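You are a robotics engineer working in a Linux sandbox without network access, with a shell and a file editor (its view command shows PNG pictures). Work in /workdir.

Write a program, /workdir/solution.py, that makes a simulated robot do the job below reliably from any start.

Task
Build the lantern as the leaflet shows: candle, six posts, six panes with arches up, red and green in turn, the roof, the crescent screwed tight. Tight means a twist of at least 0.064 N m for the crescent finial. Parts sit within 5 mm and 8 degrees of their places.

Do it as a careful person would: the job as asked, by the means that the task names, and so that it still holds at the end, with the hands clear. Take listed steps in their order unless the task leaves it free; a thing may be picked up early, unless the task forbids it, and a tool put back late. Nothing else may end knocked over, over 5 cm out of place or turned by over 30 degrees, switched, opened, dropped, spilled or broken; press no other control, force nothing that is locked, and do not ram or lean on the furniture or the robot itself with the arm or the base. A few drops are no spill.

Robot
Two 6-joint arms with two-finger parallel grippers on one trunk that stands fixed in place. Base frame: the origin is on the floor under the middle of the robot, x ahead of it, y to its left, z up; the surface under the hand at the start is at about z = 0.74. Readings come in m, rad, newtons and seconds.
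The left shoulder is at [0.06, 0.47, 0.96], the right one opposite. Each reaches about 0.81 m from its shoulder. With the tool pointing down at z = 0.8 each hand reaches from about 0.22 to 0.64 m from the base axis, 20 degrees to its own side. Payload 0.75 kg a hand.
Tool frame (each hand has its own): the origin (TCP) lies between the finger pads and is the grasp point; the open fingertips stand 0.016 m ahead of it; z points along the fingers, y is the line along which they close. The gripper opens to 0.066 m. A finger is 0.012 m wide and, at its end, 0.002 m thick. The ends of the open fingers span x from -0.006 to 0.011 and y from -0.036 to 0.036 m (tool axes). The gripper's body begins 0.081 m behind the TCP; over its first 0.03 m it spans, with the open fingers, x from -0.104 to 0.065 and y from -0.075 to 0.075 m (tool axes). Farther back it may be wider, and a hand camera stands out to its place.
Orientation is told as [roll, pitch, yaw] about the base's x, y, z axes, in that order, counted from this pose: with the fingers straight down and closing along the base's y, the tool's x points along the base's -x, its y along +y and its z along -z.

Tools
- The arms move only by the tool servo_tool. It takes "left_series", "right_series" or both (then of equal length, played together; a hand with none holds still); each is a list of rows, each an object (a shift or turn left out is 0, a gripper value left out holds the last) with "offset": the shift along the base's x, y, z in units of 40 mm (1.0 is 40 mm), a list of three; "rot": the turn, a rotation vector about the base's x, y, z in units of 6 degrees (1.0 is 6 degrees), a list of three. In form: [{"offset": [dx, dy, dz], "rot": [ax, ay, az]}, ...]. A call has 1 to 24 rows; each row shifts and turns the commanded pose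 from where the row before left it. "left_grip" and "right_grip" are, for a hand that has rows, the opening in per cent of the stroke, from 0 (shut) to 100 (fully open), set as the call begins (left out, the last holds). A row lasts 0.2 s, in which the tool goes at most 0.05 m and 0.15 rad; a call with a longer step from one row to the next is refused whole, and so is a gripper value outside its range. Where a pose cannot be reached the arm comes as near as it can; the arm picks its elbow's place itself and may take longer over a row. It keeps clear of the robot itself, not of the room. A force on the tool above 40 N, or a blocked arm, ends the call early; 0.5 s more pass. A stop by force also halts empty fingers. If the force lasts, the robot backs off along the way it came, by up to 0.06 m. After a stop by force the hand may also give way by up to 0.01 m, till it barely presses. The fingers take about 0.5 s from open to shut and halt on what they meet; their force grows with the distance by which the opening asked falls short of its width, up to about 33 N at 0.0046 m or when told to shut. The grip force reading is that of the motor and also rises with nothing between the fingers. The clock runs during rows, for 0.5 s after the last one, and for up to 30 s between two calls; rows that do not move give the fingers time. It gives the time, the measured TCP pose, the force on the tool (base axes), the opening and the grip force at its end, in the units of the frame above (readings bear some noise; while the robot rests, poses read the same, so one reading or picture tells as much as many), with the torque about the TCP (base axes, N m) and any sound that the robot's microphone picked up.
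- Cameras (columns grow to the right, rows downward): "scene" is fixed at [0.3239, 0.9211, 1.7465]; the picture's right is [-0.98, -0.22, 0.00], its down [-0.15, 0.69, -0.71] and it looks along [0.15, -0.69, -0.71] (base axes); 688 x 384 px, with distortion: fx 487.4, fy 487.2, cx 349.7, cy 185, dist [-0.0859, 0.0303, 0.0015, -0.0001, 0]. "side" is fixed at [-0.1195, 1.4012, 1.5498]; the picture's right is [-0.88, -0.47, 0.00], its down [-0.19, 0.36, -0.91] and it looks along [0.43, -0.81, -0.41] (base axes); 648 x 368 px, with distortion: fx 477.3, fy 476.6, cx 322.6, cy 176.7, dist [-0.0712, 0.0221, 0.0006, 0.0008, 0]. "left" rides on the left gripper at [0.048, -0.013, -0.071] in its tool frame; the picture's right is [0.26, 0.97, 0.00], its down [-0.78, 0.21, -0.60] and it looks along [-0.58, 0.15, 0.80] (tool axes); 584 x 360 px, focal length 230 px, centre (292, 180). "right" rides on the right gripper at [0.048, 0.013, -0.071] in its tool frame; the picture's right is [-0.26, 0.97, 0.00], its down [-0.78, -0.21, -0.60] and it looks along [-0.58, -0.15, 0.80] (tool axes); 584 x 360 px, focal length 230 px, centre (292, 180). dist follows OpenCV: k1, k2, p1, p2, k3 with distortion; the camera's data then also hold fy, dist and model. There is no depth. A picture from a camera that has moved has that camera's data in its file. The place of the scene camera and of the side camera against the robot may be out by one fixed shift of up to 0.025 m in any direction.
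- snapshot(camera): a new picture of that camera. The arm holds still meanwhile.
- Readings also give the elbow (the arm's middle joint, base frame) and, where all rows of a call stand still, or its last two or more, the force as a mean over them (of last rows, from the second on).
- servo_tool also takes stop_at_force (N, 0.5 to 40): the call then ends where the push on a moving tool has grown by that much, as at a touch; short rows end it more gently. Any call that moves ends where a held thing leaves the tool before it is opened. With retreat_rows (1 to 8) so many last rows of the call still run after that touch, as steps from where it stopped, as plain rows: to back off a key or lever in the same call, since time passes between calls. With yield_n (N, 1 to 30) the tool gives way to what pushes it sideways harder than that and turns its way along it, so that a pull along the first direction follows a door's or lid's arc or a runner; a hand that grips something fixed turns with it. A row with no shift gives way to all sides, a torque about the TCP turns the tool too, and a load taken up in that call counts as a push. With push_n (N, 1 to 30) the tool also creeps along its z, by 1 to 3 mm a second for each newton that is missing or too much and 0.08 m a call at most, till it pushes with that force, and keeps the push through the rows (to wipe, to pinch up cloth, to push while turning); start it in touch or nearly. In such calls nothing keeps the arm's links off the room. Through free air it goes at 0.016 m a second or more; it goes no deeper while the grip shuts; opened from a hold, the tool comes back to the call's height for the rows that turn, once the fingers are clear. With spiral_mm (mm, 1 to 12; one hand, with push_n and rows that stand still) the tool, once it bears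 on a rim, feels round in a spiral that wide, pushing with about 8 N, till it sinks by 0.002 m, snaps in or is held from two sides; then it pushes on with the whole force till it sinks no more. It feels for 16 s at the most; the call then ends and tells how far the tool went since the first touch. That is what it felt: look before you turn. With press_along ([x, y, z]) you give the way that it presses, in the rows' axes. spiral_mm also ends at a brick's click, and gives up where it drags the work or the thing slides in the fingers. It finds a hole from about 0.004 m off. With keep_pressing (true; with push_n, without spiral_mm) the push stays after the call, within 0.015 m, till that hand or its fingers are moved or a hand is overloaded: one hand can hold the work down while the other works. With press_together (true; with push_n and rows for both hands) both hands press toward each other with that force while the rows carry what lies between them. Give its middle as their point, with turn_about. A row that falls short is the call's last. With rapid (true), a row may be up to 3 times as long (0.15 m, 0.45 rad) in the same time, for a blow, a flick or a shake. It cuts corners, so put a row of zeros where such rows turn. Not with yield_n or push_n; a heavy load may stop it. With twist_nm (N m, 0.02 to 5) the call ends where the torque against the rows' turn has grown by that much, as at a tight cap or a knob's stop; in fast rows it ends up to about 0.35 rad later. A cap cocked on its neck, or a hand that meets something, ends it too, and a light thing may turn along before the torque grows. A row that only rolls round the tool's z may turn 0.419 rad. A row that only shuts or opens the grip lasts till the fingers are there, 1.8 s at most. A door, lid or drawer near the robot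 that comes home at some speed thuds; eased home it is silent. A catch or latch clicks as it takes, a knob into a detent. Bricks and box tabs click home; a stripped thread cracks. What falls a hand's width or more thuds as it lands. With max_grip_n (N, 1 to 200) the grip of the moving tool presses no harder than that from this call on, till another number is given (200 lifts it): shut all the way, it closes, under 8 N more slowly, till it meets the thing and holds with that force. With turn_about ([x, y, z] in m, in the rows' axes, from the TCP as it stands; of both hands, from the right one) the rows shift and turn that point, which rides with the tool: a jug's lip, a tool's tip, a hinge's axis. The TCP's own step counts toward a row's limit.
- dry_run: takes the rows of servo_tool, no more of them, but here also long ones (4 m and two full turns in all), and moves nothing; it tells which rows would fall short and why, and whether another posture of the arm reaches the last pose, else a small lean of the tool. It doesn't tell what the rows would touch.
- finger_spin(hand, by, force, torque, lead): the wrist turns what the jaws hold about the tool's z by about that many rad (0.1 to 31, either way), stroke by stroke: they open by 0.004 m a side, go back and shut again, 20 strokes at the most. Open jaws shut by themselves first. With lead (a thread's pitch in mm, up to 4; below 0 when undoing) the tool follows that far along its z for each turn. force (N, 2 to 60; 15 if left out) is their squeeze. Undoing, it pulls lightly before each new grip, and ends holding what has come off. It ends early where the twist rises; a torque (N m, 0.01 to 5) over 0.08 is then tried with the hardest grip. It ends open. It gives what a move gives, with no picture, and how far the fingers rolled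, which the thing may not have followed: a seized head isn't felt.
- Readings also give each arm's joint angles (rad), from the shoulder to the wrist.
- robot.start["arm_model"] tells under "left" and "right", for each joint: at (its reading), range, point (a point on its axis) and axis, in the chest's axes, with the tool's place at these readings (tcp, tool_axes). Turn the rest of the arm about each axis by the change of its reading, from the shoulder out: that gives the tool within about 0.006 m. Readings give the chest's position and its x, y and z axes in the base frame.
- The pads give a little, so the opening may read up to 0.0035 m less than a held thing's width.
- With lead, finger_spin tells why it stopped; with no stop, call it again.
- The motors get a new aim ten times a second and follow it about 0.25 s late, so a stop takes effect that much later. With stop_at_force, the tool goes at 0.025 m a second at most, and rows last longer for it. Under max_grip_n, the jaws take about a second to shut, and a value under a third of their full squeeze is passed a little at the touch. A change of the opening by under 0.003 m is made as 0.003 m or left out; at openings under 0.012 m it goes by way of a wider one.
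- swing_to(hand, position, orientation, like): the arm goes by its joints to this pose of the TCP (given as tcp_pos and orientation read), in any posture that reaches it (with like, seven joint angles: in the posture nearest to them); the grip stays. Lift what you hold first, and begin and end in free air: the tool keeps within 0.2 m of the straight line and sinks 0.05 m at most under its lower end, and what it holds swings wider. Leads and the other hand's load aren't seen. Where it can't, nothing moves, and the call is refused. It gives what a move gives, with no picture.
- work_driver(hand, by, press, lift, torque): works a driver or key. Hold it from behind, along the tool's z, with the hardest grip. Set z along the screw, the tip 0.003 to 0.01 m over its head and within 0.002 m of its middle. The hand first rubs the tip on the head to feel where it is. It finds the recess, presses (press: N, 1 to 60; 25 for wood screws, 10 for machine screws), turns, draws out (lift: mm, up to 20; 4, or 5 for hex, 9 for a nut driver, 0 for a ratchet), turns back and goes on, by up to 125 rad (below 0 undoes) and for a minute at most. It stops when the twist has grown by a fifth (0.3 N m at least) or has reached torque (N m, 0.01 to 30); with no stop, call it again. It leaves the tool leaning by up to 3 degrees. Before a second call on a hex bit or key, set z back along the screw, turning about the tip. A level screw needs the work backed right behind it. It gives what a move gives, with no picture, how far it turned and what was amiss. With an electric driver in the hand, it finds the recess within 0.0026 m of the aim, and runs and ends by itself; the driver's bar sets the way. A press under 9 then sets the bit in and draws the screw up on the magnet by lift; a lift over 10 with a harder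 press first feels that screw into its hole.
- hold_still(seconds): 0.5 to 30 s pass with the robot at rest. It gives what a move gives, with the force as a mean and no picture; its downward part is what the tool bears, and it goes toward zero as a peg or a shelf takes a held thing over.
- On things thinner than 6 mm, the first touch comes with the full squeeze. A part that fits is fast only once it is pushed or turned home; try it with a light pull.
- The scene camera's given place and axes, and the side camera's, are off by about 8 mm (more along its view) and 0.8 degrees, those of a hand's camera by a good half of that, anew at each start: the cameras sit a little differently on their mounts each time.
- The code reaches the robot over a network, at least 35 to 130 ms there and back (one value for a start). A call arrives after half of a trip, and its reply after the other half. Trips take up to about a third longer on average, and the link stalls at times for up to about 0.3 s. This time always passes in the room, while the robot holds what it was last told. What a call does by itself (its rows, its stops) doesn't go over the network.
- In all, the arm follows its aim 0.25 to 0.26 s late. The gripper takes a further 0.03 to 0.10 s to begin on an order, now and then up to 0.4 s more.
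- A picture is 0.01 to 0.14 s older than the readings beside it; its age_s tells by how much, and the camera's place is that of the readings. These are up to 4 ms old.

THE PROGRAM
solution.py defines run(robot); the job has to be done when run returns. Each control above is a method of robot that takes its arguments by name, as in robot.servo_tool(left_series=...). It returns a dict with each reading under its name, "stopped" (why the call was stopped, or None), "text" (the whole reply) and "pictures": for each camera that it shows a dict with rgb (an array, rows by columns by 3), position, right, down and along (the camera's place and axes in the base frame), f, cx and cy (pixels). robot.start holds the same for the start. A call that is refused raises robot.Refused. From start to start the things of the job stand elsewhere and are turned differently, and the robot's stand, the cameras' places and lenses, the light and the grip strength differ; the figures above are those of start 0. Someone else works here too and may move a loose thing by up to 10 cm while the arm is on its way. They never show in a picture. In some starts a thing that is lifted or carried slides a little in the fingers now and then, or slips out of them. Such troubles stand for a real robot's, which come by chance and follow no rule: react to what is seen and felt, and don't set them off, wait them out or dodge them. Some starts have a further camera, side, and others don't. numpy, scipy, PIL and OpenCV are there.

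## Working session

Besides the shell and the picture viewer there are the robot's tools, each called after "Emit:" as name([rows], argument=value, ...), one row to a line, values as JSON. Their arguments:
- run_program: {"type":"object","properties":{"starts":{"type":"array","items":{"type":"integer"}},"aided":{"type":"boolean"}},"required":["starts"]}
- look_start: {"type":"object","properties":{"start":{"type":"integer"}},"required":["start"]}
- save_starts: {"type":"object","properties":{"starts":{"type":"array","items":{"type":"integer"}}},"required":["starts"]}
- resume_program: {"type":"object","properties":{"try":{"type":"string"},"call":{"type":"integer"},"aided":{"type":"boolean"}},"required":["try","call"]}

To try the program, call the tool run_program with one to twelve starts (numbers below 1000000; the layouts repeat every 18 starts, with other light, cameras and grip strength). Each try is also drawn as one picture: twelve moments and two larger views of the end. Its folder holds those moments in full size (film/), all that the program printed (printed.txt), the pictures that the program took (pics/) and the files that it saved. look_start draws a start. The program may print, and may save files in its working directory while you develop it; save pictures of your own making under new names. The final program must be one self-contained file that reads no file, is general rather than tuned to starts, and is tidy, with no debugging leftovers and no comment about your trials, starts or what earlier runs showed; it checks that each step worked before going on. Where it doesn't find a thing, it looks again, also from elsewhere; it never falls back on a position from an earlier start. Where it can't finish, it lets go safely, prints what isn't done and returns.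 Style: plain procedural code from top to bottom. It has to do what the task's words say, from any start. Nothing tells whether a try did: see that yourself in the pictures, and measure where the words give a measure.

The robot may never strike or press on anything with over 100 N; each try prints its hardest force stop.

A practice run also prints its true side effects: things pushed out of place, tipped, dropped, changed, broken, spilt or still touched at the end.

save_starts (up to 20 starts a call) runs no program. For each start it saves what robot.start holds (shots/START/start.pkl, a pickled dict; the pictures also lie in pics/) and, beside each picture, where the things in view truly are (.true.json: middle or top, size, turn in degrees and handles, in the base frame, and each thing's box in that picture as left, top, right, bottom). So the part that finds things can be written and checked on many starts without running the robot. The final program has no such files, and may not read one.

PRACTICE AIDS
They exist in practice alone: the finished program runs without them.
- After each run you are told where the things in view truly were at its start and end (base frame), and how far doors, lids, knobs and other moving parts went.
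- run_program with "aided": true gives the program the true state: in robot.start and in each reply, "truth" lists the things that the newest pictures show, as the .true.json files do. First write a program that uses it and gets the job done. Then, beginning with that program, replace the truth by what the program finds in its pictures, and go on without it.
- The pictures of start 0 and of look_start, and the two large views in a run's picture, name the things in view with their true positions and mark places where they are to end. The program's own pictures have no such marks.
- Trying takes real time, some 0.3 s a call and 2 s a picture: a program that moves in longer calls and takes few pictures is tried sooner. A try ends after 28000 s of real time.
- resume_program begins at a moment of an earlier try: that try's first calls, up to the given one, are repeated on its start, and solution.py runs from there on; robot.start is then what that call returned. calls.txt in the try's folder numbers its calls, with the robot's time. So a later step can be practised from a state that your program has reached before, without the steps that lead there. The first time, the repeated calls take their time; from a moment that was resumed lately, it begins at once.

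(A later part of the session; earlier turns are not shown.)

```bash
cd /workdir; cat src/50_motion.py src/55_paths.py src/60_views.py
```

```text
# ---------------------------------------------------------------- moving the arms

LINK = SimpleNamespace()
FULL_OPENING = 0.066
ROW_SHIFT, ROW_TURN = 0.04, np.radians(6)  # the units of a row
FINGERS_DOWN = np.diag([-1.0, 1, -1])  # the tool's axes at orientation zero
PLAY = np.array([0.002, 0.018, 0.007, 0.0025, 0.003, 0.003])  # how far a joint's command leads it, for friction
SAG = np.array([0, -0.018, 0, 0, 0, 0])  # and for the arm's weight
LEAST_STEP = np.array([0.0005, 0.001, 0.001, 0.002, 0.001, 0.002])  # a joint is not asked for less


class Trouble(Exception):
    """A step did not go as planned."""


def take_readings(reply):
    LINK.reply = reply
    for hand, arm in ARMS.items():
        axes = Rotation.from_euler("xyz", reply[hand + "_orientation"]).as_matrix() @ FINGERS_DOWN
        note_joints(hand, arm_joints(hand, pose(reply[hand + "_tcp_pos"], axes)))
        arm.opening = reply[hand + "_gripper_width"]


def connect(robot):
    LINK.robot, LINK.lenses = robot, {}
    reset_belief()
    take_readings(robot.start)
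    for hand, arm in ARMS.items():
        arm.sag, arm.aim = SAG.copy(), arm.joints + SAG
        LINK.lenses[hand] = new_shot(hand, robot.start["pictures"][hand])


def joints_for(hand, tool):
    """The readings at which the tool truly has this pose."""
    frame = FRAMES[hand]
    return arm_joints(hand, inverse(FRAMES[frame.parent].local) @ tool @ inverse(frame.local)) - ARMS[hand].offsets


def tool_at(hand, joints):
    frame = FRAMES[hand]
    return FRAMES[frame.parent].local @ arm_chain(hand, joints + ARMS[hand].offsets)[0] @ frame.local


def rows_to(hand, aim):
    """The rows that take an arm's command to new joint angles."""
    arm = ARMS[hand]
    before, after, arm.aim = arm_chain(hand, arm.aim)[0], arm_chain(hand, aim)[0], aim
    offset, rotation = after[:3, 3] - before[:3, 3], turn_vector(after[:3, :3] @ before[:3, :3].T)
    count = 1 + int(max(length(offset) / 0.049, length(rotation) / 0.148))
    return count * [{"offset": (offset / count / ROW_SHIFT).tolist(), "rot": (rotation / count / ROW_TURN).tolist()}]


def servo(hand, rows, opening=None, **options):
    """Plays rows; a stop on the way is trouble."""
    if opening is not None:
        options[hand + "_grip"] = 100 * min(opening / FULL_OPENING, 1)
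    for first in range(0, len(rows), 24):
        take_readings(LINK.robot.servo_tool(**{hand + "_series": rows[first:first + 24]}, **options))
        if LINK.reply["stopped"]:
            ARMS[hand].aim = ARMS[hand].joints
            raise Trouble(LINK.reply["stopped"])


def swing(hand, joints):
    """Goes to a posture by the joints, which also makes the arm's command exactly known."""
    arm, tool = ARMS[hand], arm_chain(hand, joints)[0]
    like = np.insert(joints * (-SIDE[hand], 1, 1, -SIDE[hand], 1, -SIDE[hand]), 2, 0)
    orientation = Rotation.from_matrix(tool[:3, :3] @ FINGERS_DOWN).as_euler("xyz")
    take_readings(LINK.robot.swing_to(hand=hand, position=tool[:3, 3].tolist(), orientation=orientation.tolist(), like=like.tolist()))
    arm.aim = joints


def follow(hand, path, free=True, **options):
    """Goes through joint readings, one to a row, with each joint's command leading it by its friction.

    In free air, how far the joints end behind their commands is kept for the next move.
    """
    arm = ARMS[hand]
    start, reached, way, rows = arm.joints, arm.joints, np.zeros(6), []
    for joints in path:
        moves = np.abs(joints - reached) > LEAST_STEP
        way, reached = np.where(moves, np.sign(joints - reached), way), np.where(moves, joints, reached)
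        rows += rows_to(hand, np.where(way == 0, arm.aim, reached + arm.sag + way * PLAY))
    servo(hand, rows + [{}], **options)
    if free:
        lag = reached - arm.joints
        if np.abs(lag).max() > 0.12:
            raise Trouble(f"the {hand} arm did not get where it was sent")
        arm.sag = arm.sag + np.abs(way) * lag * (0.6 if np.abs(arm.joints - start).max() > 0.2 else 0.35)


def straight_path(hand, start, goal, speed):
    """Joint readings, a row apart, on the straight line between two tool poses."""
    step = to_step(inverse(start) @ goal)
    count = 1 + int(max(length(step[:3]) / (0.2 * speed), length(step[3:]) / min(0.13, 1.5 * speed)))
    return [joints_for(hand, start @ from_step(step * part)) for part in np.arange(1, count + 1) / count]


def joint_path(hand, start, goal, speed, row_turn=0.135):
    """Joint readings, a row apart, with all joints turning evenly."""
    parts = np.linspace(0, 1, 9)
    tools = [arm_chain(hand, start + part * (goal - start))[0] for part in parts]
    steps = np.array([to_step(inverse(before) @ after) for before, after in zip(tools, tools[1:])])
    rows = np.r_[0, np.cumsum(np.maximum(length(steps[:, :3]) / (0.2 * speed), length(steps[:, 3:]) / row_turn))]
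    count = 1 + int(rows[-1])
    return [start + part * (goal - start) for part in np.interp(np.arange(1, count + 1) / count * rows[-1], rows, parts)]


def move_straight(hand, goal, speed=0.06, **options):
    path = straight_path(hand, where(hand), goal, speed)
    if path[-1][2] < 0.4 or np.abs(np.diff([ARMS[hand].joints] + path, axis=0)).max() > 0.6:
        raise Trouble(f"the {hand} arm cannot go straight there")
    follow(hand, path, **options)


def sideways(hand, tip, step):
    """The turns of waist and wrist that move a point which rides with the tool by a level step."""
    arm = ARMS[hand]
    _, points, axes = arm_chain(hand, arm.joints + arm.offsets)
    effects = np.cross(axes, apply(where(hand), tip) - points)[[0, 4], :2]
    waist, wrist = np.linalg.lstsq(effects.T, step[:2], rcond=0.1)[0]
    return np.array([waist, 0, 0, 0, wrist, 0])


def line_up(hand, goal, tip, tolerance, tries=4):
    """Nudges waist and wrist till a point that rides with the tool is plumb with its place at the goal."""
    for _ in range(tries):
        miss = (apply(goal, tip) - apply(where(hand), tip))[:2]
        if length(miss) < tolerance:
            break
        follow(hand, [ARMS[hand].joints + sideways(hand, tip, miss)])


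def set_grip(hand, opening, **options):
    servo(hand, [{}], opening, **options)


def take_shot(hand):
    loosen(hand, PICTURE_NOISE)
    return new_shot(hand, LINK.robot.snapshot(camera=hand)["pictures"][hand])


def look(hand, *names):
    """Takes a picture and corrects the belief of these things; returns those that it showed."""
    shot = take_shot(hand)
    return [name for name in names if see(shot, name)]


# ---------------------------------------------------------------- room to move

LOWEST_JOINTS = np.array([-2.9, -1.7, 0.5, -2.4, 0.3, -2.9])
HIGHEST_JOINTS = np.array([2.9, 1.15, 2.7, 2.4, 2.1, 2.9])
LONGEST_REACH = 0.592  # from the shoulder to the wrist
ROOMY = 0.03  # a gap larger than this counts as this
PARKED = {hand: np.array([-0.25 * SIDE[hand], -0.45, 1.75, 0, 1.5, 0]) for hand in HANDS}


def strain(joints):
    """How awkward a posture is: a stretched elbow and a straight wrist make the arm's moves scatter."""
    if (joints < LOWEST_JOINTS).any() or (joints > HIGHEST_JOINTS).any():
        return np.inf
    return (8 * max(0, 1.2 - joints[2]) ** 2 + 4 * max(0, 0.7 - joints[4]) ** 2
            + 0.15 * joints[3] ** 2 + 0.02 * joints[5] ** 2)


def depth_gap(shape, frame, points):
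    """About how near some points come to a shape's solids; below zero inside them."""
    local = apply(inverse(frame), points)
    local = local[length(local - shape.centre) < shape.radius + ROOMY]
    if not len(local):
        return ROOMY
    planes = shape.planes.transpose(1, 0, 2)
    return float((planes[..., :3] @ local.T.astype(np.float32) + planes[..., 3:]).max(0).min())


def pack(parts, floor=-np.inf):
    """A room: shapes with their poses, above a floor."""
    return SimpleNamespace(parts=parts, cloud=np.vstack([apply(frame, shape.cloud) for shape, frame in parts]),
                           centres=np.array([apply(frame, shape.centre) for shape, frame in parts]),
                           radii=np.array([shape.radius for shape, _ in parts]), floor=floor)


def surroundings(hand, ignore=()):
    """All that a hand and its load could run into: the things, the mat and the other arm."""
    other = OTHER[hand]
    parts = [(shape_of(name), where(name)) for name in things() if name not in ignore and not rides_on(name, hand)]
    if other not in ignore:
        parts += arm_parts(other, ARMS[other].joints, ARMS[other].opening)
    return pack(parts + [(SHAPES["stand"], np.eye(4))], where("mat")[2, 3])


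def load_of(hand):
    """What a hand holds: shapes with their poses in the tool's frame."""
    return [(shape_of(name), relate(name, hand)[0]) for name in things() if rides_on(name, hand)]


def gap(parts, room):
    """The least gap between some shapes and the room round them."""
    least = ROOMY
    for shape, frame in parts:
        vertices = apply(frame, shape.vertices)
        least = min(least, vertices[:, 2].min() - room.floor)
        near = np.flatnonzero(length(room.centres - apply(frame, shape.centre)) < room.radii + shape.radius + ROOMY)
        if len(near):
            least = min(least, depth_gap(shape, frame, room.cloud), *(depth_gap(*room.parts[index], vertices) for index in near))
    return least


def hand_parts(tool, opening):
    return [(fingers_shape(round(opening, 4)), tool), (SHAPES["palm"], tool)]


def arm_gap(hand, joints, opening, room, load=()):
    parts = arm_parts(hand, joints, opening)
    return gap(parts[:3] + [(shape, parts[0][1] @ local) for shape, local in load], room)


def raised(hand, joints, height):
    """The readings with the tool lifted to a height, drawn in as far as the arm's reach demands."""
    tool = tool_at(hand, joints)
    if tool[2, 3] >= height:
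        return joints
    tool[2, 3] = height
    wrist = tool[:3, 3] - WRIST_TO_TCP * tool[:3, 2] - SHOULDER[hand]
    tool[:2, 3] -= unit(wrist[:2]) * max(0, length(wrist[:2]) - np.sqrt(max(0.04, LONGEST_REACH ** 2 - wrist[2] ** 2)))
    return np.clip(joints_for(hand, tool), LOWEST_JOINTS, HIGHEST_JOINTS)


def plan_path(hand, start, goal, opening, room, load):
    """A path up, across and down that keeps a margin, or near its ends as much as they do; else None."""
    def gap_at(joints):
        return arm_gap(hand, joints, opening, room, load)

    ends = [(tool_at(hand, joints)[:3, 3], gap_at(joints)) for joints in (start, goal)]

    def clear(leg, margin):
        probes = joint_path(hand, *leg, 0.06, 0.06)
        for joints in (probe for first in range(5) for probe in probes[first::5]):
            place = tool_at(hand, joints)[:3, 3]
            if gap_at(joints) < min(margin, *(there - 0.002 + 0.1 * length(place - end) for end, there in ends)):
                return False
        return True

    lower = min(place[2] for place, _ in ends)
    for margin, detour in ((0.025, None), (0.012, None), (0.012, 0.4), (0.012, 0.8)):
        for height in lower + np.array([0, 0.03, 0.06, 0.09, 0.12, 0.15, 0.19, 0.24, 0.3]):
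            above = [raised(hand, start, height), raised(hand, goal, height)]
            if detour:
                above.insert(1, (1 - detour) * (above[0] + above[1]) / 2 + detour * PARKED[hand])
            stops = [start] + above + [goal]
            legs = [(leg, leg[0] is above[-1] or leg[1] is above[0]) for leg in zip(stops, stops[1:]) if leg[0] is not leg[1]]
            if all(clear(leg, 0.009 if upright else margin) for leg, upright in legs):
                return [joints for leg, upright in legs for joints in joint_path(hand, *leg, 0.12 if upright else 0.2) + [leg[1]]]
    return None


def travel(hand, joints, opening=None):
    """Takes an arm to a posture; an idle arm that is in the way is parked first."""
    arm, other = ARMS[hand], OTHER[hand]
    if np.abs(joints - arm.joints).max() < 0.01 and opening is None:
        return
    widest, load = max(arm.opening, opening or 0), load_of(hand)
    if not held_by(other) and arm_gap(hand, joints, widest, pack(arm_parts(other, ARMS[other].joints, FULL_OPENING)), load) < 0.02:
        park(other)
    path = plan_path(hand, arm.joints, joints, widest, surroundings(hand), load)
    if path is None and not held_by(other) and joints is not PARKED[hand]:
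        park(other)
        path = plan_path(hand, arm.joints, joints, widest, surroundings(hand), load)
    if path is None:
        raise Trouble(f"no free path for the {hand} arm")
    follow(hand, path, opening=opening)


def park(hand):
    travel(hand, PARKED[hand])


# ---------------------------------------------------------------- choosing where to look from


def tool_axes(azimuth, lean, roll=0.0):
    """Fingers leaning from straight down toward an azimuth; unrolled, the camera is on their near side."""
    return turn(Z * azimuth) @ turn(-Y * lean) @ FINGERS_DOWN @ turn(Z * roll)


def viewpoint(hand, point, distance, axes, pixel=(0, -70)):
    """The tool's pose, of these axes, that puts a point at a pixel counted from the picture's centre."""
    mount = FRAMES[hand + " camera"].local
    ray = axes @ mount[:3, :3] @ unit(np.r_[pixel, LINK.lenses[hand].focal])
    return pose(point - distance * ray - axes @ mount[:3, 3], axes)


def view_error(hand, tool, name, around):
    """About how far off a thing would be fitted, were the open hand at this pose."""
    shape, camera = shape_of(name), inverse(tool @ FRAMES[hand + " camera"].local)
    blockers = [(part, camera @ frame, margin) for part, frame, margin in [(fingers_shape(FULL_OPENING), tool, 0.002)] + around]
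    slopes = visible_edges(LINK.lenses[hand], shape, camera @ where(name), blockers).slopes
    if len(slopes) < 25:
        return 0.01
    cov = np.linalg.inv(slopes.T @ slopes * min(1, 100 / len(slopes)) + np.diag(spread(0.002, 0.03) ** -2.0))
    arms = np.concatenate([np.broadcast_to(np.eye(3), (len(shape.vertices), 3, 3)),
                           np.cross(np.eye(3), shape.vertices[:, None]).transpose(0, 2, 1)], 2)
    return np.sqrt(np.einsum("nij,jk,nik", arms, cov, arms) / len(arms))


def best_view(hand, names, avoid=()):
    """The posture from which a free hand sees these things best, unlike those to avoid; None if there is none."""
    random, room, arm = BELIEF.random, surroundings(hand), ARMS[hand]
    point = apply(where(names[0]), shape_of(names[0]).centre)
    around = [scenery(hand, name) for name in names]
    options = []
    for index in range(400):
        axes = tool_axes(heading(point - SHOULDER[hand]) + random.normal(0, 0.7), random.uniform(-0.2, 1.0), random.normal(0, 0.9))
        tool = viewpoint(hand, point, random.uniform(0.13, 0.3), axes, random.uniform((-90, -110), (90, -20)))
        tool = tool if index else where(hand)
        joints = joints_for(hand, tool)
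        if (strain(joints) > 2 or any(np.abs(joints - old).max() < 0.5 for old in avoid)
                or arm_gap(hand, joints, FULL_OPENING, room) < 0.025):
            continue
        errors = [view_error(hand, tool, name, blockers) for name, blockers in zip(names, around)]
        if errors[0] < 0.01:
            effort = 0.06 * np.abs(joints - arm.joints).max() + 0.1 * bool(index)
            options.append((np.log(errors[0] + 0.5 * sum(errors[1:])) + effort, index, joints))
        if len(options) == 40:
            break
    return min(options)[2] if options else None


def inspect(hand, *names, tries=2):
    """Looks at things with a free hand, from elsewhere if need be; tells whether the first one was seen."""
    used = []
    for _ in range(tries):
        joints = best_view(hand, names, used)
        if joints is None:
            break
        travel(hand, joints, FULL_OPENING if ARMS[hand].opening < 0.06 else None)
        if names[0] in look(hand, *names[::-1]):
            return True
        used.append(joints)
    return False


def nearer_hand(name):
    """The free hand whose shoulder is nearer to a thing."""
    return min((hand for hand in HANDS if not held_by(hand)), key=lambda hand: length(where(name)[:3, 3] - SHOULDER[hand]))
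```

```bash
cd /workdir; cat src/65_grips.py src/70_handling.py; cat dev/hooks.py dev/e7.py dev/build.py dev/show.py
```

```text
# ---------------------------------------------------------------- choosing grips
# A grip is the tool's pose in the thing's frame, with the width between the fingers.

PAD = shift(-0.003, 0, -0.008)  # from the middle of the finger pads to the TCP
REACH_IN, LIFT = 0.04, 0.03  # the straight approach to a grip, and the lift after it
HANDOVER_COST = 1.0
YAWS = [spin(Z, angle) for angle in np.arange(12) * np.pi / 6]
END_OVER_END = shift(z=POST_LENGTH) @ spin(X, np.pi)
SAME_LOOK = {"candle": YAWS, "post": YAWS + [END_OVER_END @ yaw for yaw in YAWS], "roof": YAWS[::2], "base": YAWS[::2],
             "red pane": YAWS[::6], "green pane": YAWS[::6], "crescent": YAWS[::6]}


def fan(frame, width, cost=0.0, leans=np.arange(-15, 16) * np.pi / 16):
    """The grips that close along a frame's y, coming down its z or leaning from that."""
    return [SimpleNamespace(tool=frame @ spin(Y, np.pi + lean) @ PAD, width=width, cost=cost) for lean in leans]


def all_grips():
    pane = [grip for x, z, cost in ((0, 0.018, 0), (0.012, 0.016, 0.1), (-0.012, 0.016, 0.1), (0.012, 0.045, 0.2), (-0.012, 0.045, 0.2))
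            for grip in fan(shift(x, 0, PANE_HEIGHT - z), PANE_THICKNESS, cost)]
    some = np.arange(-4, 5) * 0.2
    return {"candle": fan(shift(z=0.036), 0.0374) + fan(shift(z=0.022), 0.0374, 0.2),
            "post": (fan(shift(z=POST_LENGTH - 0.016), 2 * POST_RADIUS) + fan(shift(z=POST_LENGTH - 0.045), 2 * POST_RADIUS, 0.3)),
            "red pane": pane, "green pane": pane,
            "roof": [grip for yaw in YAWS[:2] for grip in fan(yaw @ shift(z=0.0715), 0.0252, leans=some)],
            "crescent": [grip for yaw in YAWS[:6] for grip in fan(yaw @ shift(z=0.0085), 0.0256)] + fan(shift(z=0.03), 0.003, 0.1),
            "base": fan(slot_pose(0) @ shift(z=0.011), 0.0093, leans=some) + fan(slot_pose(0) @ shift(z=0.011) @ YAWS[6], 0.0093, leans=some)}


GRIPS = all_grips()


def opening_for(width):
    return min(width + 0.016, FULL_OPENING)


def tool_cost(hand, tool, lift):
    """How awkward it is to have the tool at a pose, and a little above it and behind it."""
    if tool[2, 2] > -0.25:
        return np.inf
    cost = strain(joints_for(hand, tool)) + 0.5 * np.arccos(min(1, -tool[2, 2])) ** 2
    if cost < np.inf:
        cost += 0.3 * max(strain(joints_for(hand, near)) for near in (shift(z=lift) @ tool, tool @ shift(z=-REACH_IN)))
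    return cost


def has_room(hand, tool, width, room):
    """Whether the open hand can come straight to a pose."""
    opening = opening_for(width)
    return (gap(hand_parts(tool, opening)[:1], room) > 0.0012 and gap(hand_parts(tool, opening)[1:], room) > 0.008
            and arm_gap(hand, joints_for(hand, tool @ shift(z=-REACH_IN / 2)), opening, room) > 0.004
            and arm_gap(hand, joints_for(hand, tool @ shift(z=-REACH_IN)), opening, room) > 0.006)


def usable_grips(hand, name, places, grips, room):
    """For each grip that a hand can have on a thing at one of some places: its cost, its index and the tool's pose."""
    kind, found = FRAMES[name].kind, []
    itself = pack([(shape_of(name), np.eye(4))])
    for index in grips:
        grip = GRIPS[kind][index]
        tools = [place @ same @ grip.tool for place in places for same in SAME_LOOK[kind]]
        costs = [tool_cost(hand, tool, LIFT) for tool in tools]
        if min(costs) < 4 and (kind == "base" or gap(hand_parts(grip.tool, grip.width + 0.003), itself) > 0.0005):
            best = next((k for k in np.argsort(costs)[:6] if costs[k] < 4 and has_room(hand, tools[k], grip.width, room)), None)
            if best is not None:
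                found.append((costs[best] + grip.cost, index, tools[best]))
    return sorted(found, key=lambda option: option[0])


def second_grips(name, first, width, options):
    """The grips among the options, in all their likenesses, that a second hand can take beside a first one."""
    kind = FRAMES[name].kind
    giver = pack(hand_parts(first, opening_for(width)))
    for cost, index, _ in options:
        grip = GRIPS[kind][index]
        for second in (same @ grip.tool for same in SAME_LOOK[kind]):
            if -0.8 < first[:3, 2] @ second[:3, 2] < 0.25:
                fingers, palm = hand_parts(second, opening_for(grip.width))
                if gap([fingers], giver) > 0.005 and gap([palm], giver) > 0.02:
                    yield cost, second, grip.width


def choose_grip(name, endings):
    """The hand, grip and width with which to pick a thing up so that it can reach one of the endings."""
    kind, here, best = FRAMES[name].kind, where(name), (np.inf,)
    for hand in HANDS:
        for cost, index, tool in usable_grips(hand, name, [here], range(len(GRIPS[kind])), surroundings(hand, [name, OTHER[hand]])):
            grip, width = inverse(here) @ tool, GRIPS[kind][index].width
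            rest = next((more for more, other, _ in endings[hand] if other == index), np.inf)
            if cost / 2 + HANDOVER_COST < min(best[0], cost / 2 + rest):
                onward = next(second_grips(name, grip, width, endings[OTHER[hand]][:25]), (np.inf,))
                rest = min(rest, HANDOVER_COST + onward[0])
            if cost / 2 + rest < best[0]:
                best = (cost / 2 + rest, hand, grip, width)
    if best[0] == np.inf:
        raise Trouble(f"no grip on the {kind} is within reach")
    return best[1:]


def meeting_place(giver, name, second, width):
    """A pose of the held thing in which the other hand can take its grip; None if there is none."""
    taker, first = OTHER[giver], inverse(FRAMES[name].local)
    random, options = BELIEF.random, []
    for _ in range(2500):
        tool = pose(random.uniform((0.3, -0.08, 0.94), (0.45, 0.08, 1.06)),
                    tool_axes(-SIDE[giver] * random.normal(1.2, 0.5), random.uniform(0, 1.7), random.uniform(-np.pi, np.pi)))
        place = tool @ inverse(first)
        cost = strain(joints_for(giver, tool))
        if cost < 1.5:
            cost += strain(joints_for(taker, place @ second)) + strain(joints_for(taker, place @ second @ shift(z=-0.07))) / 2
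            options.append((cost + 0.3 * (1 + place[:3, 2] @ -Z), place))
    rooms = {hand: surroundings(hand, [name, OTHER[hand]]) for hand in HANDS}
    for cost, place in sorted(options, key=lambda option: option[0])[:20]:
        if (cost < 3 and arm_gap(giver, joints_for(giver, place @ first), FULL_OPENING, rooms[giver], load_of(giver)) > 0.025
                and arm_gap(taker, joints_for(taker, place @ second), opening_for(width), rooms[taker]) > 0.025):
            return place
    return None


# ---------------------------------------------------------------- handling a thing

GRIP_FORCE = {"candle": 20}


def with_support(name):
    """A thing, after the rack or base that it stands in."""
    parent = FRAMES[name].parent
    return [parent, name] if FRAMES[parent].kind else [name]


def take(hand, name, grip, width):
    """Closes a hand on a thing that lies somewhere or is in the other hand."""
    kind, giver = FRAMES[name].kind, FRAMES[name].parent
    travel(hand, joints_for(hand, where(name) @ grip @ shift(z=-REACH_IN)), opening_for(width))
    if not look(hand, *with_support(name)) and not (giver in HANDS and look(giver, name)):
        note("not seen before the grip:", name)
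    move_straight(hand, where(name) @ grip @ shift(z=-REACH_IN * 0.7))
    line_up(hand, where(name) @ grip @ shift(z=-REACH_IN * 0.7), np.zeros(3), 0.0015, 1)
    move_straight(hand, where(name) @ grip)
    line_up(hand, where(name) @ grip, np.zeros(3), 0.0008, 2)
    note("at grip", name, mm(to_step(inverse(grip) @ relate(hand, name)[0])))
    set_grip(hand, 0, max_grip_n=GRIP_FORCE.get(kind, 200))
    ARMS[hand].grip_width = ARMS[hand].opening
    note("gripped", mm(ARMS[hand].opening), mm(width))
    if not max(0.0007, width - 0.0045) < ARMS[hand].opening < width + 0.0015:
        let_go(hand, width)
        raise Trouble(f"the {hand} hand missed the {kind}")
    attach(name, hand)
    slacken(name, 0.0007)


def let_go(hand, width, parent=None):
    """Opens a hand and draws it back along its fingers; what it held is left on the parent."""
    name = held_by(hand)
    set_grip(hand, opening_for(width))
    if name:
        attach(name, parent)
    move_straight(hand, where(hand) @ shift(z=-REACH_IN), 0.05)


def pick_up(name, endings):
    hand, grip, width = choose_grip(name, endings)
    note("pick", name, hand, "lean", np.arccos(-(where(name) @ grip)[2, 2]), mm(grip[:3, 3]), joints_for(hand, where(name) @ grip))
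    take(hand, name, grip, width)
    move_straight(hand, shift(z=LIFT) @ where(hand), 0.05)
    slacken(name, 0.0007)
    look(hand, name)


def hand_over(name, options):
    """Passes a held thing to the other hand, in one of the grips that this hand can finish with."""
    giver = FRAMES[name].parent
    taker, giver_width = OTHER[giver], ARMS[giver].opening + 0.0013
    for _, second, width in islice(second_grips(name, inverse(FRAMES[name].local), giver_width, options), 6):
        place = meeting_place(giver, name, second, width)
        if place is not None:
            break
    else:
        raise Trouble(f"the hands cannot meet on the {FRAMES[name].kind}")
    note("handover", name, mm(second[:3, 3]), joints_for(giver, place @ inverse(FRAMES[name].local)), joints_for(taker, place @ second))
    travel(giver, joints_for(giver, place @ inverse(FRAMES[name].local)))
    slacken(name, 0.0007)
    inspect(taker, name)
    take(taker, name, second, width)
    let_go(giver, giver_width)
    slacken(name, 0.001)
    look(giver, name)
    look(taker, name)
    park(giver)


def best_ending(name, places):
    """Of some places and their likenesses, the one that the holding hand brings a thing to most easily; else None."""
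    hand, grip = FRAMES[name].parent, inverse(FRAMES[name].local)
    room = surroundings(hand, [OTHER[hand]])
    goals = [place @ same for place in places for same in SAME_LOOK[FRAMES[name].kind]]
    costs = [tool_cost(hand, goal @ grip, LIFT) for goal in goals]
    return next(((costs[k], goals[k]) for k in np.argsort(costs) if costs[k] < 4.5 and has_room(hand, goals[k] @ grip, ARMS[hand].opening, room)),
                (np.inf, None))


def get_hold(name, places, only=None):
    """Gets a thing into a hand that can bring it to one of some places; returns that hand and place.

    With only, just this hand and these grips may do the last part.
    """
    kind = FRAMES[name].kind
    allowed = only or {hand: range(len(GRIPS[kind])) for hand in HANDS}
    endings = {hand: usable_grips(hand, name, places, allowed.get(hand, []), surroundings(hand, [name, OTHER[hand]])) for hand in HANDS}
    note("endings", name, {hand: [(round(c, 2), i) for c, i, _ in options[:3]] for hand, options in endings.items()})
    if FRAMES[name].parent not in HANDS:
        find(name)
        pick_up(name, endings)
    hand = FRAMES[name].parent
    cost, goal = best_ending(name, places) if hand in allowed else (np.inf, None)
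    onward = next(second_grips(name, inverse(FRAMES[name].local), ARMS[hand].opening + 0.0013, endings[OTHER[hand]]), (np.inf,))
    if onward[0] + HANDOVER_COST < cost:
        hand_over(name, endings[OTHER[hand]])
        hand, (cost, goal) = OTHER[hand], best_ending(name, places)
    if goal is None:
        raise Trouble(f"the {kind} is held in a way that does not reach its place")
    return hand, goal


# ======== development hooks
import pickle as _pk, time as _tm, json as _js, glob as _gl, os as _os, traceback as _tb
np.set_printoptions(precision=2,suppress=True,linewidth=200)
_LOG=open('log.txt','a'); _N=[0]; _CALL=[0]; _T0=_tm.time()
def log(*a): print(f"[{LINK.reply['time_s']:6.1f} c{_CALL[0]}]",*a,file=_LOG,flush=True)
def _state(): return dict(FRAMES=FRAMES,ARMS=ARMS,cov=BELIEF.cov,JOB=globals().get('JOB'))
def _restore(s):
    FRAMES.clear(); FRAMES.update(s['FRAMES']); ARMS.clear(); ARMS.update(s['ARMS']); BELIEF.cov=s['cov']
    if s.get('JOB') is not None: JOB.__dict__.update(s['JOB'].__dict__)
_new_shot=new_shot
def new_shot(hand,picture):
    s=_new_shot(hand,picture); _N[0]+=1; s.n=_N[0]; _os.makedirs('s',exist_ok=True)
    st=_state(); st['cov']=st['cov'].astype(np.float64)
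    _pk.dump(dict(hand=hand,pic={k:v for k,v in picture.items() if k!='rgb'},png=cv2.imencode('.png',picture['rgb'])[1],state=st,t=LINK.reply['time_s'],call=_CALL[0]),open(f's/{s.n}.pkl','wb'))
    return s
class _Rb:
    def __init__(s,rb): s._rb=rb; s.start=rb.start; s.Refused=rb.Refused; s.truth=rb.start.get('truth')
    def __getattr__(s,k):
        f=getattr(s._rb,k)
        def g(**a):
            r=f(**a); _CALL[0]+=1
            if r.get('truth'): s.truth=r['truth']
            if r.get('stopped'): log('STOPPED',k,r['stopped'])
            snd=[l for l in str(r.get('text')).split('\n') if 'sound' in l.lower() or 'heard' in l.lower()]
            if snd: log('SOUND',snd)
            return r
        return g
def mm(v): return (np.asarray(v)*1e3).round(2)
def checkpoint(tag): _pk.dump(dict(_state(),call=_CALL[0],n=_N[0]),open(f'cp_{tag}.pkl','wb')); log('CHECKPOINT',tag,'call',_CALL[0])
def resume(robot,path):
    LINK.robot=_Rb(robot); LINK.lenses=_pk.load(open("/workdir/dev/lenses.pkl","rb")); reset_belief(); s=_pk.load(open(path,'rb')); _restore(s); _CALL[0]=s['call']; take_readings(robot.start)
def start_no(): return int(_os.getcwd().split('start')[-1].split('_')[0])
KIND={'lantern base':'base','battery candle':'candle','brass post':'post','red pane':'red pane','green pane':'green pane','lantern roof':'roof','crescent finial':'crescent'}
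def truth_list(s):
    L=[]
    for f in _gl.glob(f'/workdir/shots/{s%18}/pics/*.true.json'):
        for t in _js.load(open(f))['things']:
            if t['name'] in KIND and not any(length(np.array(t['centre'])-u['centre'])<.004 for u in L): L.append(t)
    return L
def from_truth(L,sig=1.):
    M=inverse(FRAMES['mat'].local); G=lambda n:[t for t in L if t['name'].endswith(n)]
    for n,k in (('base','base'),('roof','roof'),('candle','candle')):
        t=G(n)[0]; add_frame(k,'mat',M@shift(*t['centre'][:2],.752)@spin(Z,np.radians(t['yaw'])),spread((.001*sig,.001*sig,.0001),(.001,.001,.01*sig)),k)
    for n,k,PL in (('post','post rack',POST_PLACES),('pane','pane rack',PANE_PLACES)):
        c=np.mean([t['centre'] for t in G(n)],0); yaw=np.radians(np.median([t['yaw'] for t in G(n)])+90)
        T=shift(c[0],c[1],.752)@spin(Z,wrap(yaw,np.pi)); add_frame(k,'mat',M@T,spread((.002*sig,.002*sig,.0001),(.001,.001,.01*sig)),k)
        for i,p in enumerate(PL):
            t=min(G(n),key=lambda t:length((T@p)[:2,3]-t['centre'][:2]))
            add_frame(f'{n} {i}',k,p,spread((.0005,.0005,.0002),(.025,.01 if n=='pane' else .025,.02)),KIND[t['name']])
    t=G('finial')[0]; c=np.array(t['centre'])
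    if t['tilt']<20: add_frame('crescent','mat',M@shift(c[0],c[1],.752)@spin(Z,np.radians(t['yaw'])),spread((.002,.002,.0001),(.002,.002,.03)),'crescent')
    else:
        add_frame('crescent','mat',M@pose(c)@spin(Z,np.radians(t['yaw']))@spin(X,np.radians(t['tilt']))@shift(z=-.0285),spread(.002,.03),'crescent')

_run=None
def guarded(f):
    def g(robot):
        try: f(robot)
        except Exception: log(_tb.format_exc()); raise
    return g
def note(*a): log(*[np.round(x,2) if isinstance(x,(float,np.floating)) else x for x in a])
_see=see
def see(shot,name):
    fits=[(fit_thing(shot,name,m),m) for m in (0,.004)]; before=relate(name,shot.camera)[0]
    fit,moved=max(fits,key=lambda o:merit(o[0])-20*o[1]); ok=merit(fit)>=GOOD_FIT
    if ok: slacken(name,moved); accept(shot,name,fit)
    log('  shot',shot.n,shot.hand,name,'none' if fit is None else f"{'' if ok else 'X'}{fit.quality:.2f}/{len(fit.trust)}/s{fit.surprise:.1f}{' MOVED' if moved else ''}"); return ok
_servo=servo
def servo(hand,rows,opening=None,**o):
    try: _servo(hand,rows,opening,**o)
    finally: print(_CALL[0],hand,len(rows),*np.r_[ARMS[hand].joints,ARMS[hand].aim,ARMS[hand].sag,ARMS[hand].opening,LINK.reply[hand+'_ft_force']].round(4),file=_SV,flush=True)
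_SV=open('servo.txt','a')
def find(n):
    slacken(n,.001); L=with_support(n)[::-1]; log('find',n,inspect(nearer_hand(n),*L))
def rel(n,goal): return mm(to_step(inverse(goal)@relate(n,'base')[0]))
def run(robot):
    resume(robot,'/workdir/runs/012_start3/cp_d.pkl'); ARMS['right'].sag=SAG.copy()
    swing('right',PARKED['right']); log(ARMS['right'].joints); park('left')
    for n in things():
        if FRAMES[n].parent=='base': loosen(n,spread(.001,.01))
    put('pane rack','mat',inverse(where('mat'))@shift(.4115,-.2465,where('mat')[2,3])@spin(Z,np.radians(-1)),spread((.001,.001,0),(0,0,.01)))
    for i,p in enumerate(PANE_PLACES): put(f'pane {i}','pane rack',p,spread((.0005,.0005,.0002),(.025,.005,.02)))
    k=0; n='pane 3'; h,goal=get_hold(n,[where('base')@slot_pose(k)]); goal=inverse(where('base'))@goal; o=OTHER[h]; A=ARMS[h]; L=['base',n]
    T=lambda z,off=(0,0):where('base')@goal@shift(*off,z)@inverse(FRAMES[n].local)
    travel(h,joints_for(h,pose(-.017*unit((where('base')@goal)[:3,3]-where('base')[:3,3])*(1,1,0))@T(.03))); slacken(n,.0005); look(h,*L); log('PANE',h,A.joints)
    move_straight(h,T(.029)); inspect(o,n,'base'); checkpoint('h')
    for off in ((0,0),(0,.001),(0,-.001),(0,.002),(0,-.002)):
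        move_straight(h,T(.029,off)); move_straight(h,T(.024,off)); look(h,*L); look(o,*L)
        line_up(h,T(.024,off),FRAMES[n].local[:3,3],.0004,3); log('HOVER',mm(off),rel(n,goal),'sag',mm(A.sag))
        W=where(h); z0=(inverse(goal)@relate(n,'base')[0])[2,3]; last=W
        for z in (.016,.009):
            nxt=shift(z=z-z0)@W; follow(h,straight_path(h,last,nxt,.04),free=False); last=nxt; log('  to',mm(z),rel(n,goal),LINK.reply[h+'_ft_force'])
        slacken(n,.0005); look(o,*L); look(h,*L); log('  seen',rel(n,goal)); follow(h,straight_path(h,last,shift(z=.005)@W,.04),free=False); slacken(n,.0005)
run=guarded(run)
import sys,glob
s=''.join(open(f).read() for f in sorted(glob.glob('/workdir/src/[0-9]*.py'))).rstrip()+'\n'
for f in sys.argv[1:]: s+='\n\n'+open('/workdir/dev/'+f+'.py').read()
compile(s,'solution.py','exec'); open('/workdir/solution.py','w').write(s)
"""show.py run n:name,name ... -> /tmp/s.png ; fits anew from the saved belief"""
exec(open('/workdir/dev/lib.py').read())
run=sys.argv[1]; ims=[]; N=int(os.environ.get('N',420))
for a in sys.argv[2:]:
    n,_,names=a.partition(':'); shot=load(run,int(n)); raw=names.endswith('!'); names=names.rstrip('!')
    if not names: ims.append(square(shot.rgb,N)); continue
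    fits=[fit_thing(shot,k) for k in names.split(',')]; print(n,[None if f is None else (round(f.quality,2),len(f.trust),round(f.surprise,1),(f.step*1e3).round(1)) for f in fits])
    u=np.vstack([f.edges.pixels for f in fits if f is not None]+[np.zeros((0,2))])
    if not len(u): ims.append(square(shot.rgb,N)); continue
    c=(u.min(0)+u.max(0))/2; r=(u.max(0)-u.min(0)).max()/2+12; box=np.r_[np.maximum(c-r,0),np.minimum(c+r,shot.size)]
    ims.append(drawfit(shot,[] if raw else fits,N,box))
k=max(1,1300//N); H=[max(i.shape[0] for i in ims[j:j+k]) for j in range(0,len(ims),k)]; out=np.zeros((sum(H),N*min(k,len(ims))+2,3),np.uint8)
for i,im in enumerate(ims): y=sum(H[:i//k]); out[y:y+im.shape[0],i%k*N:i%k*N+im.shape[1]]=im
cv2.imwrite('/tmp/s.png',out[...,::-1])
```

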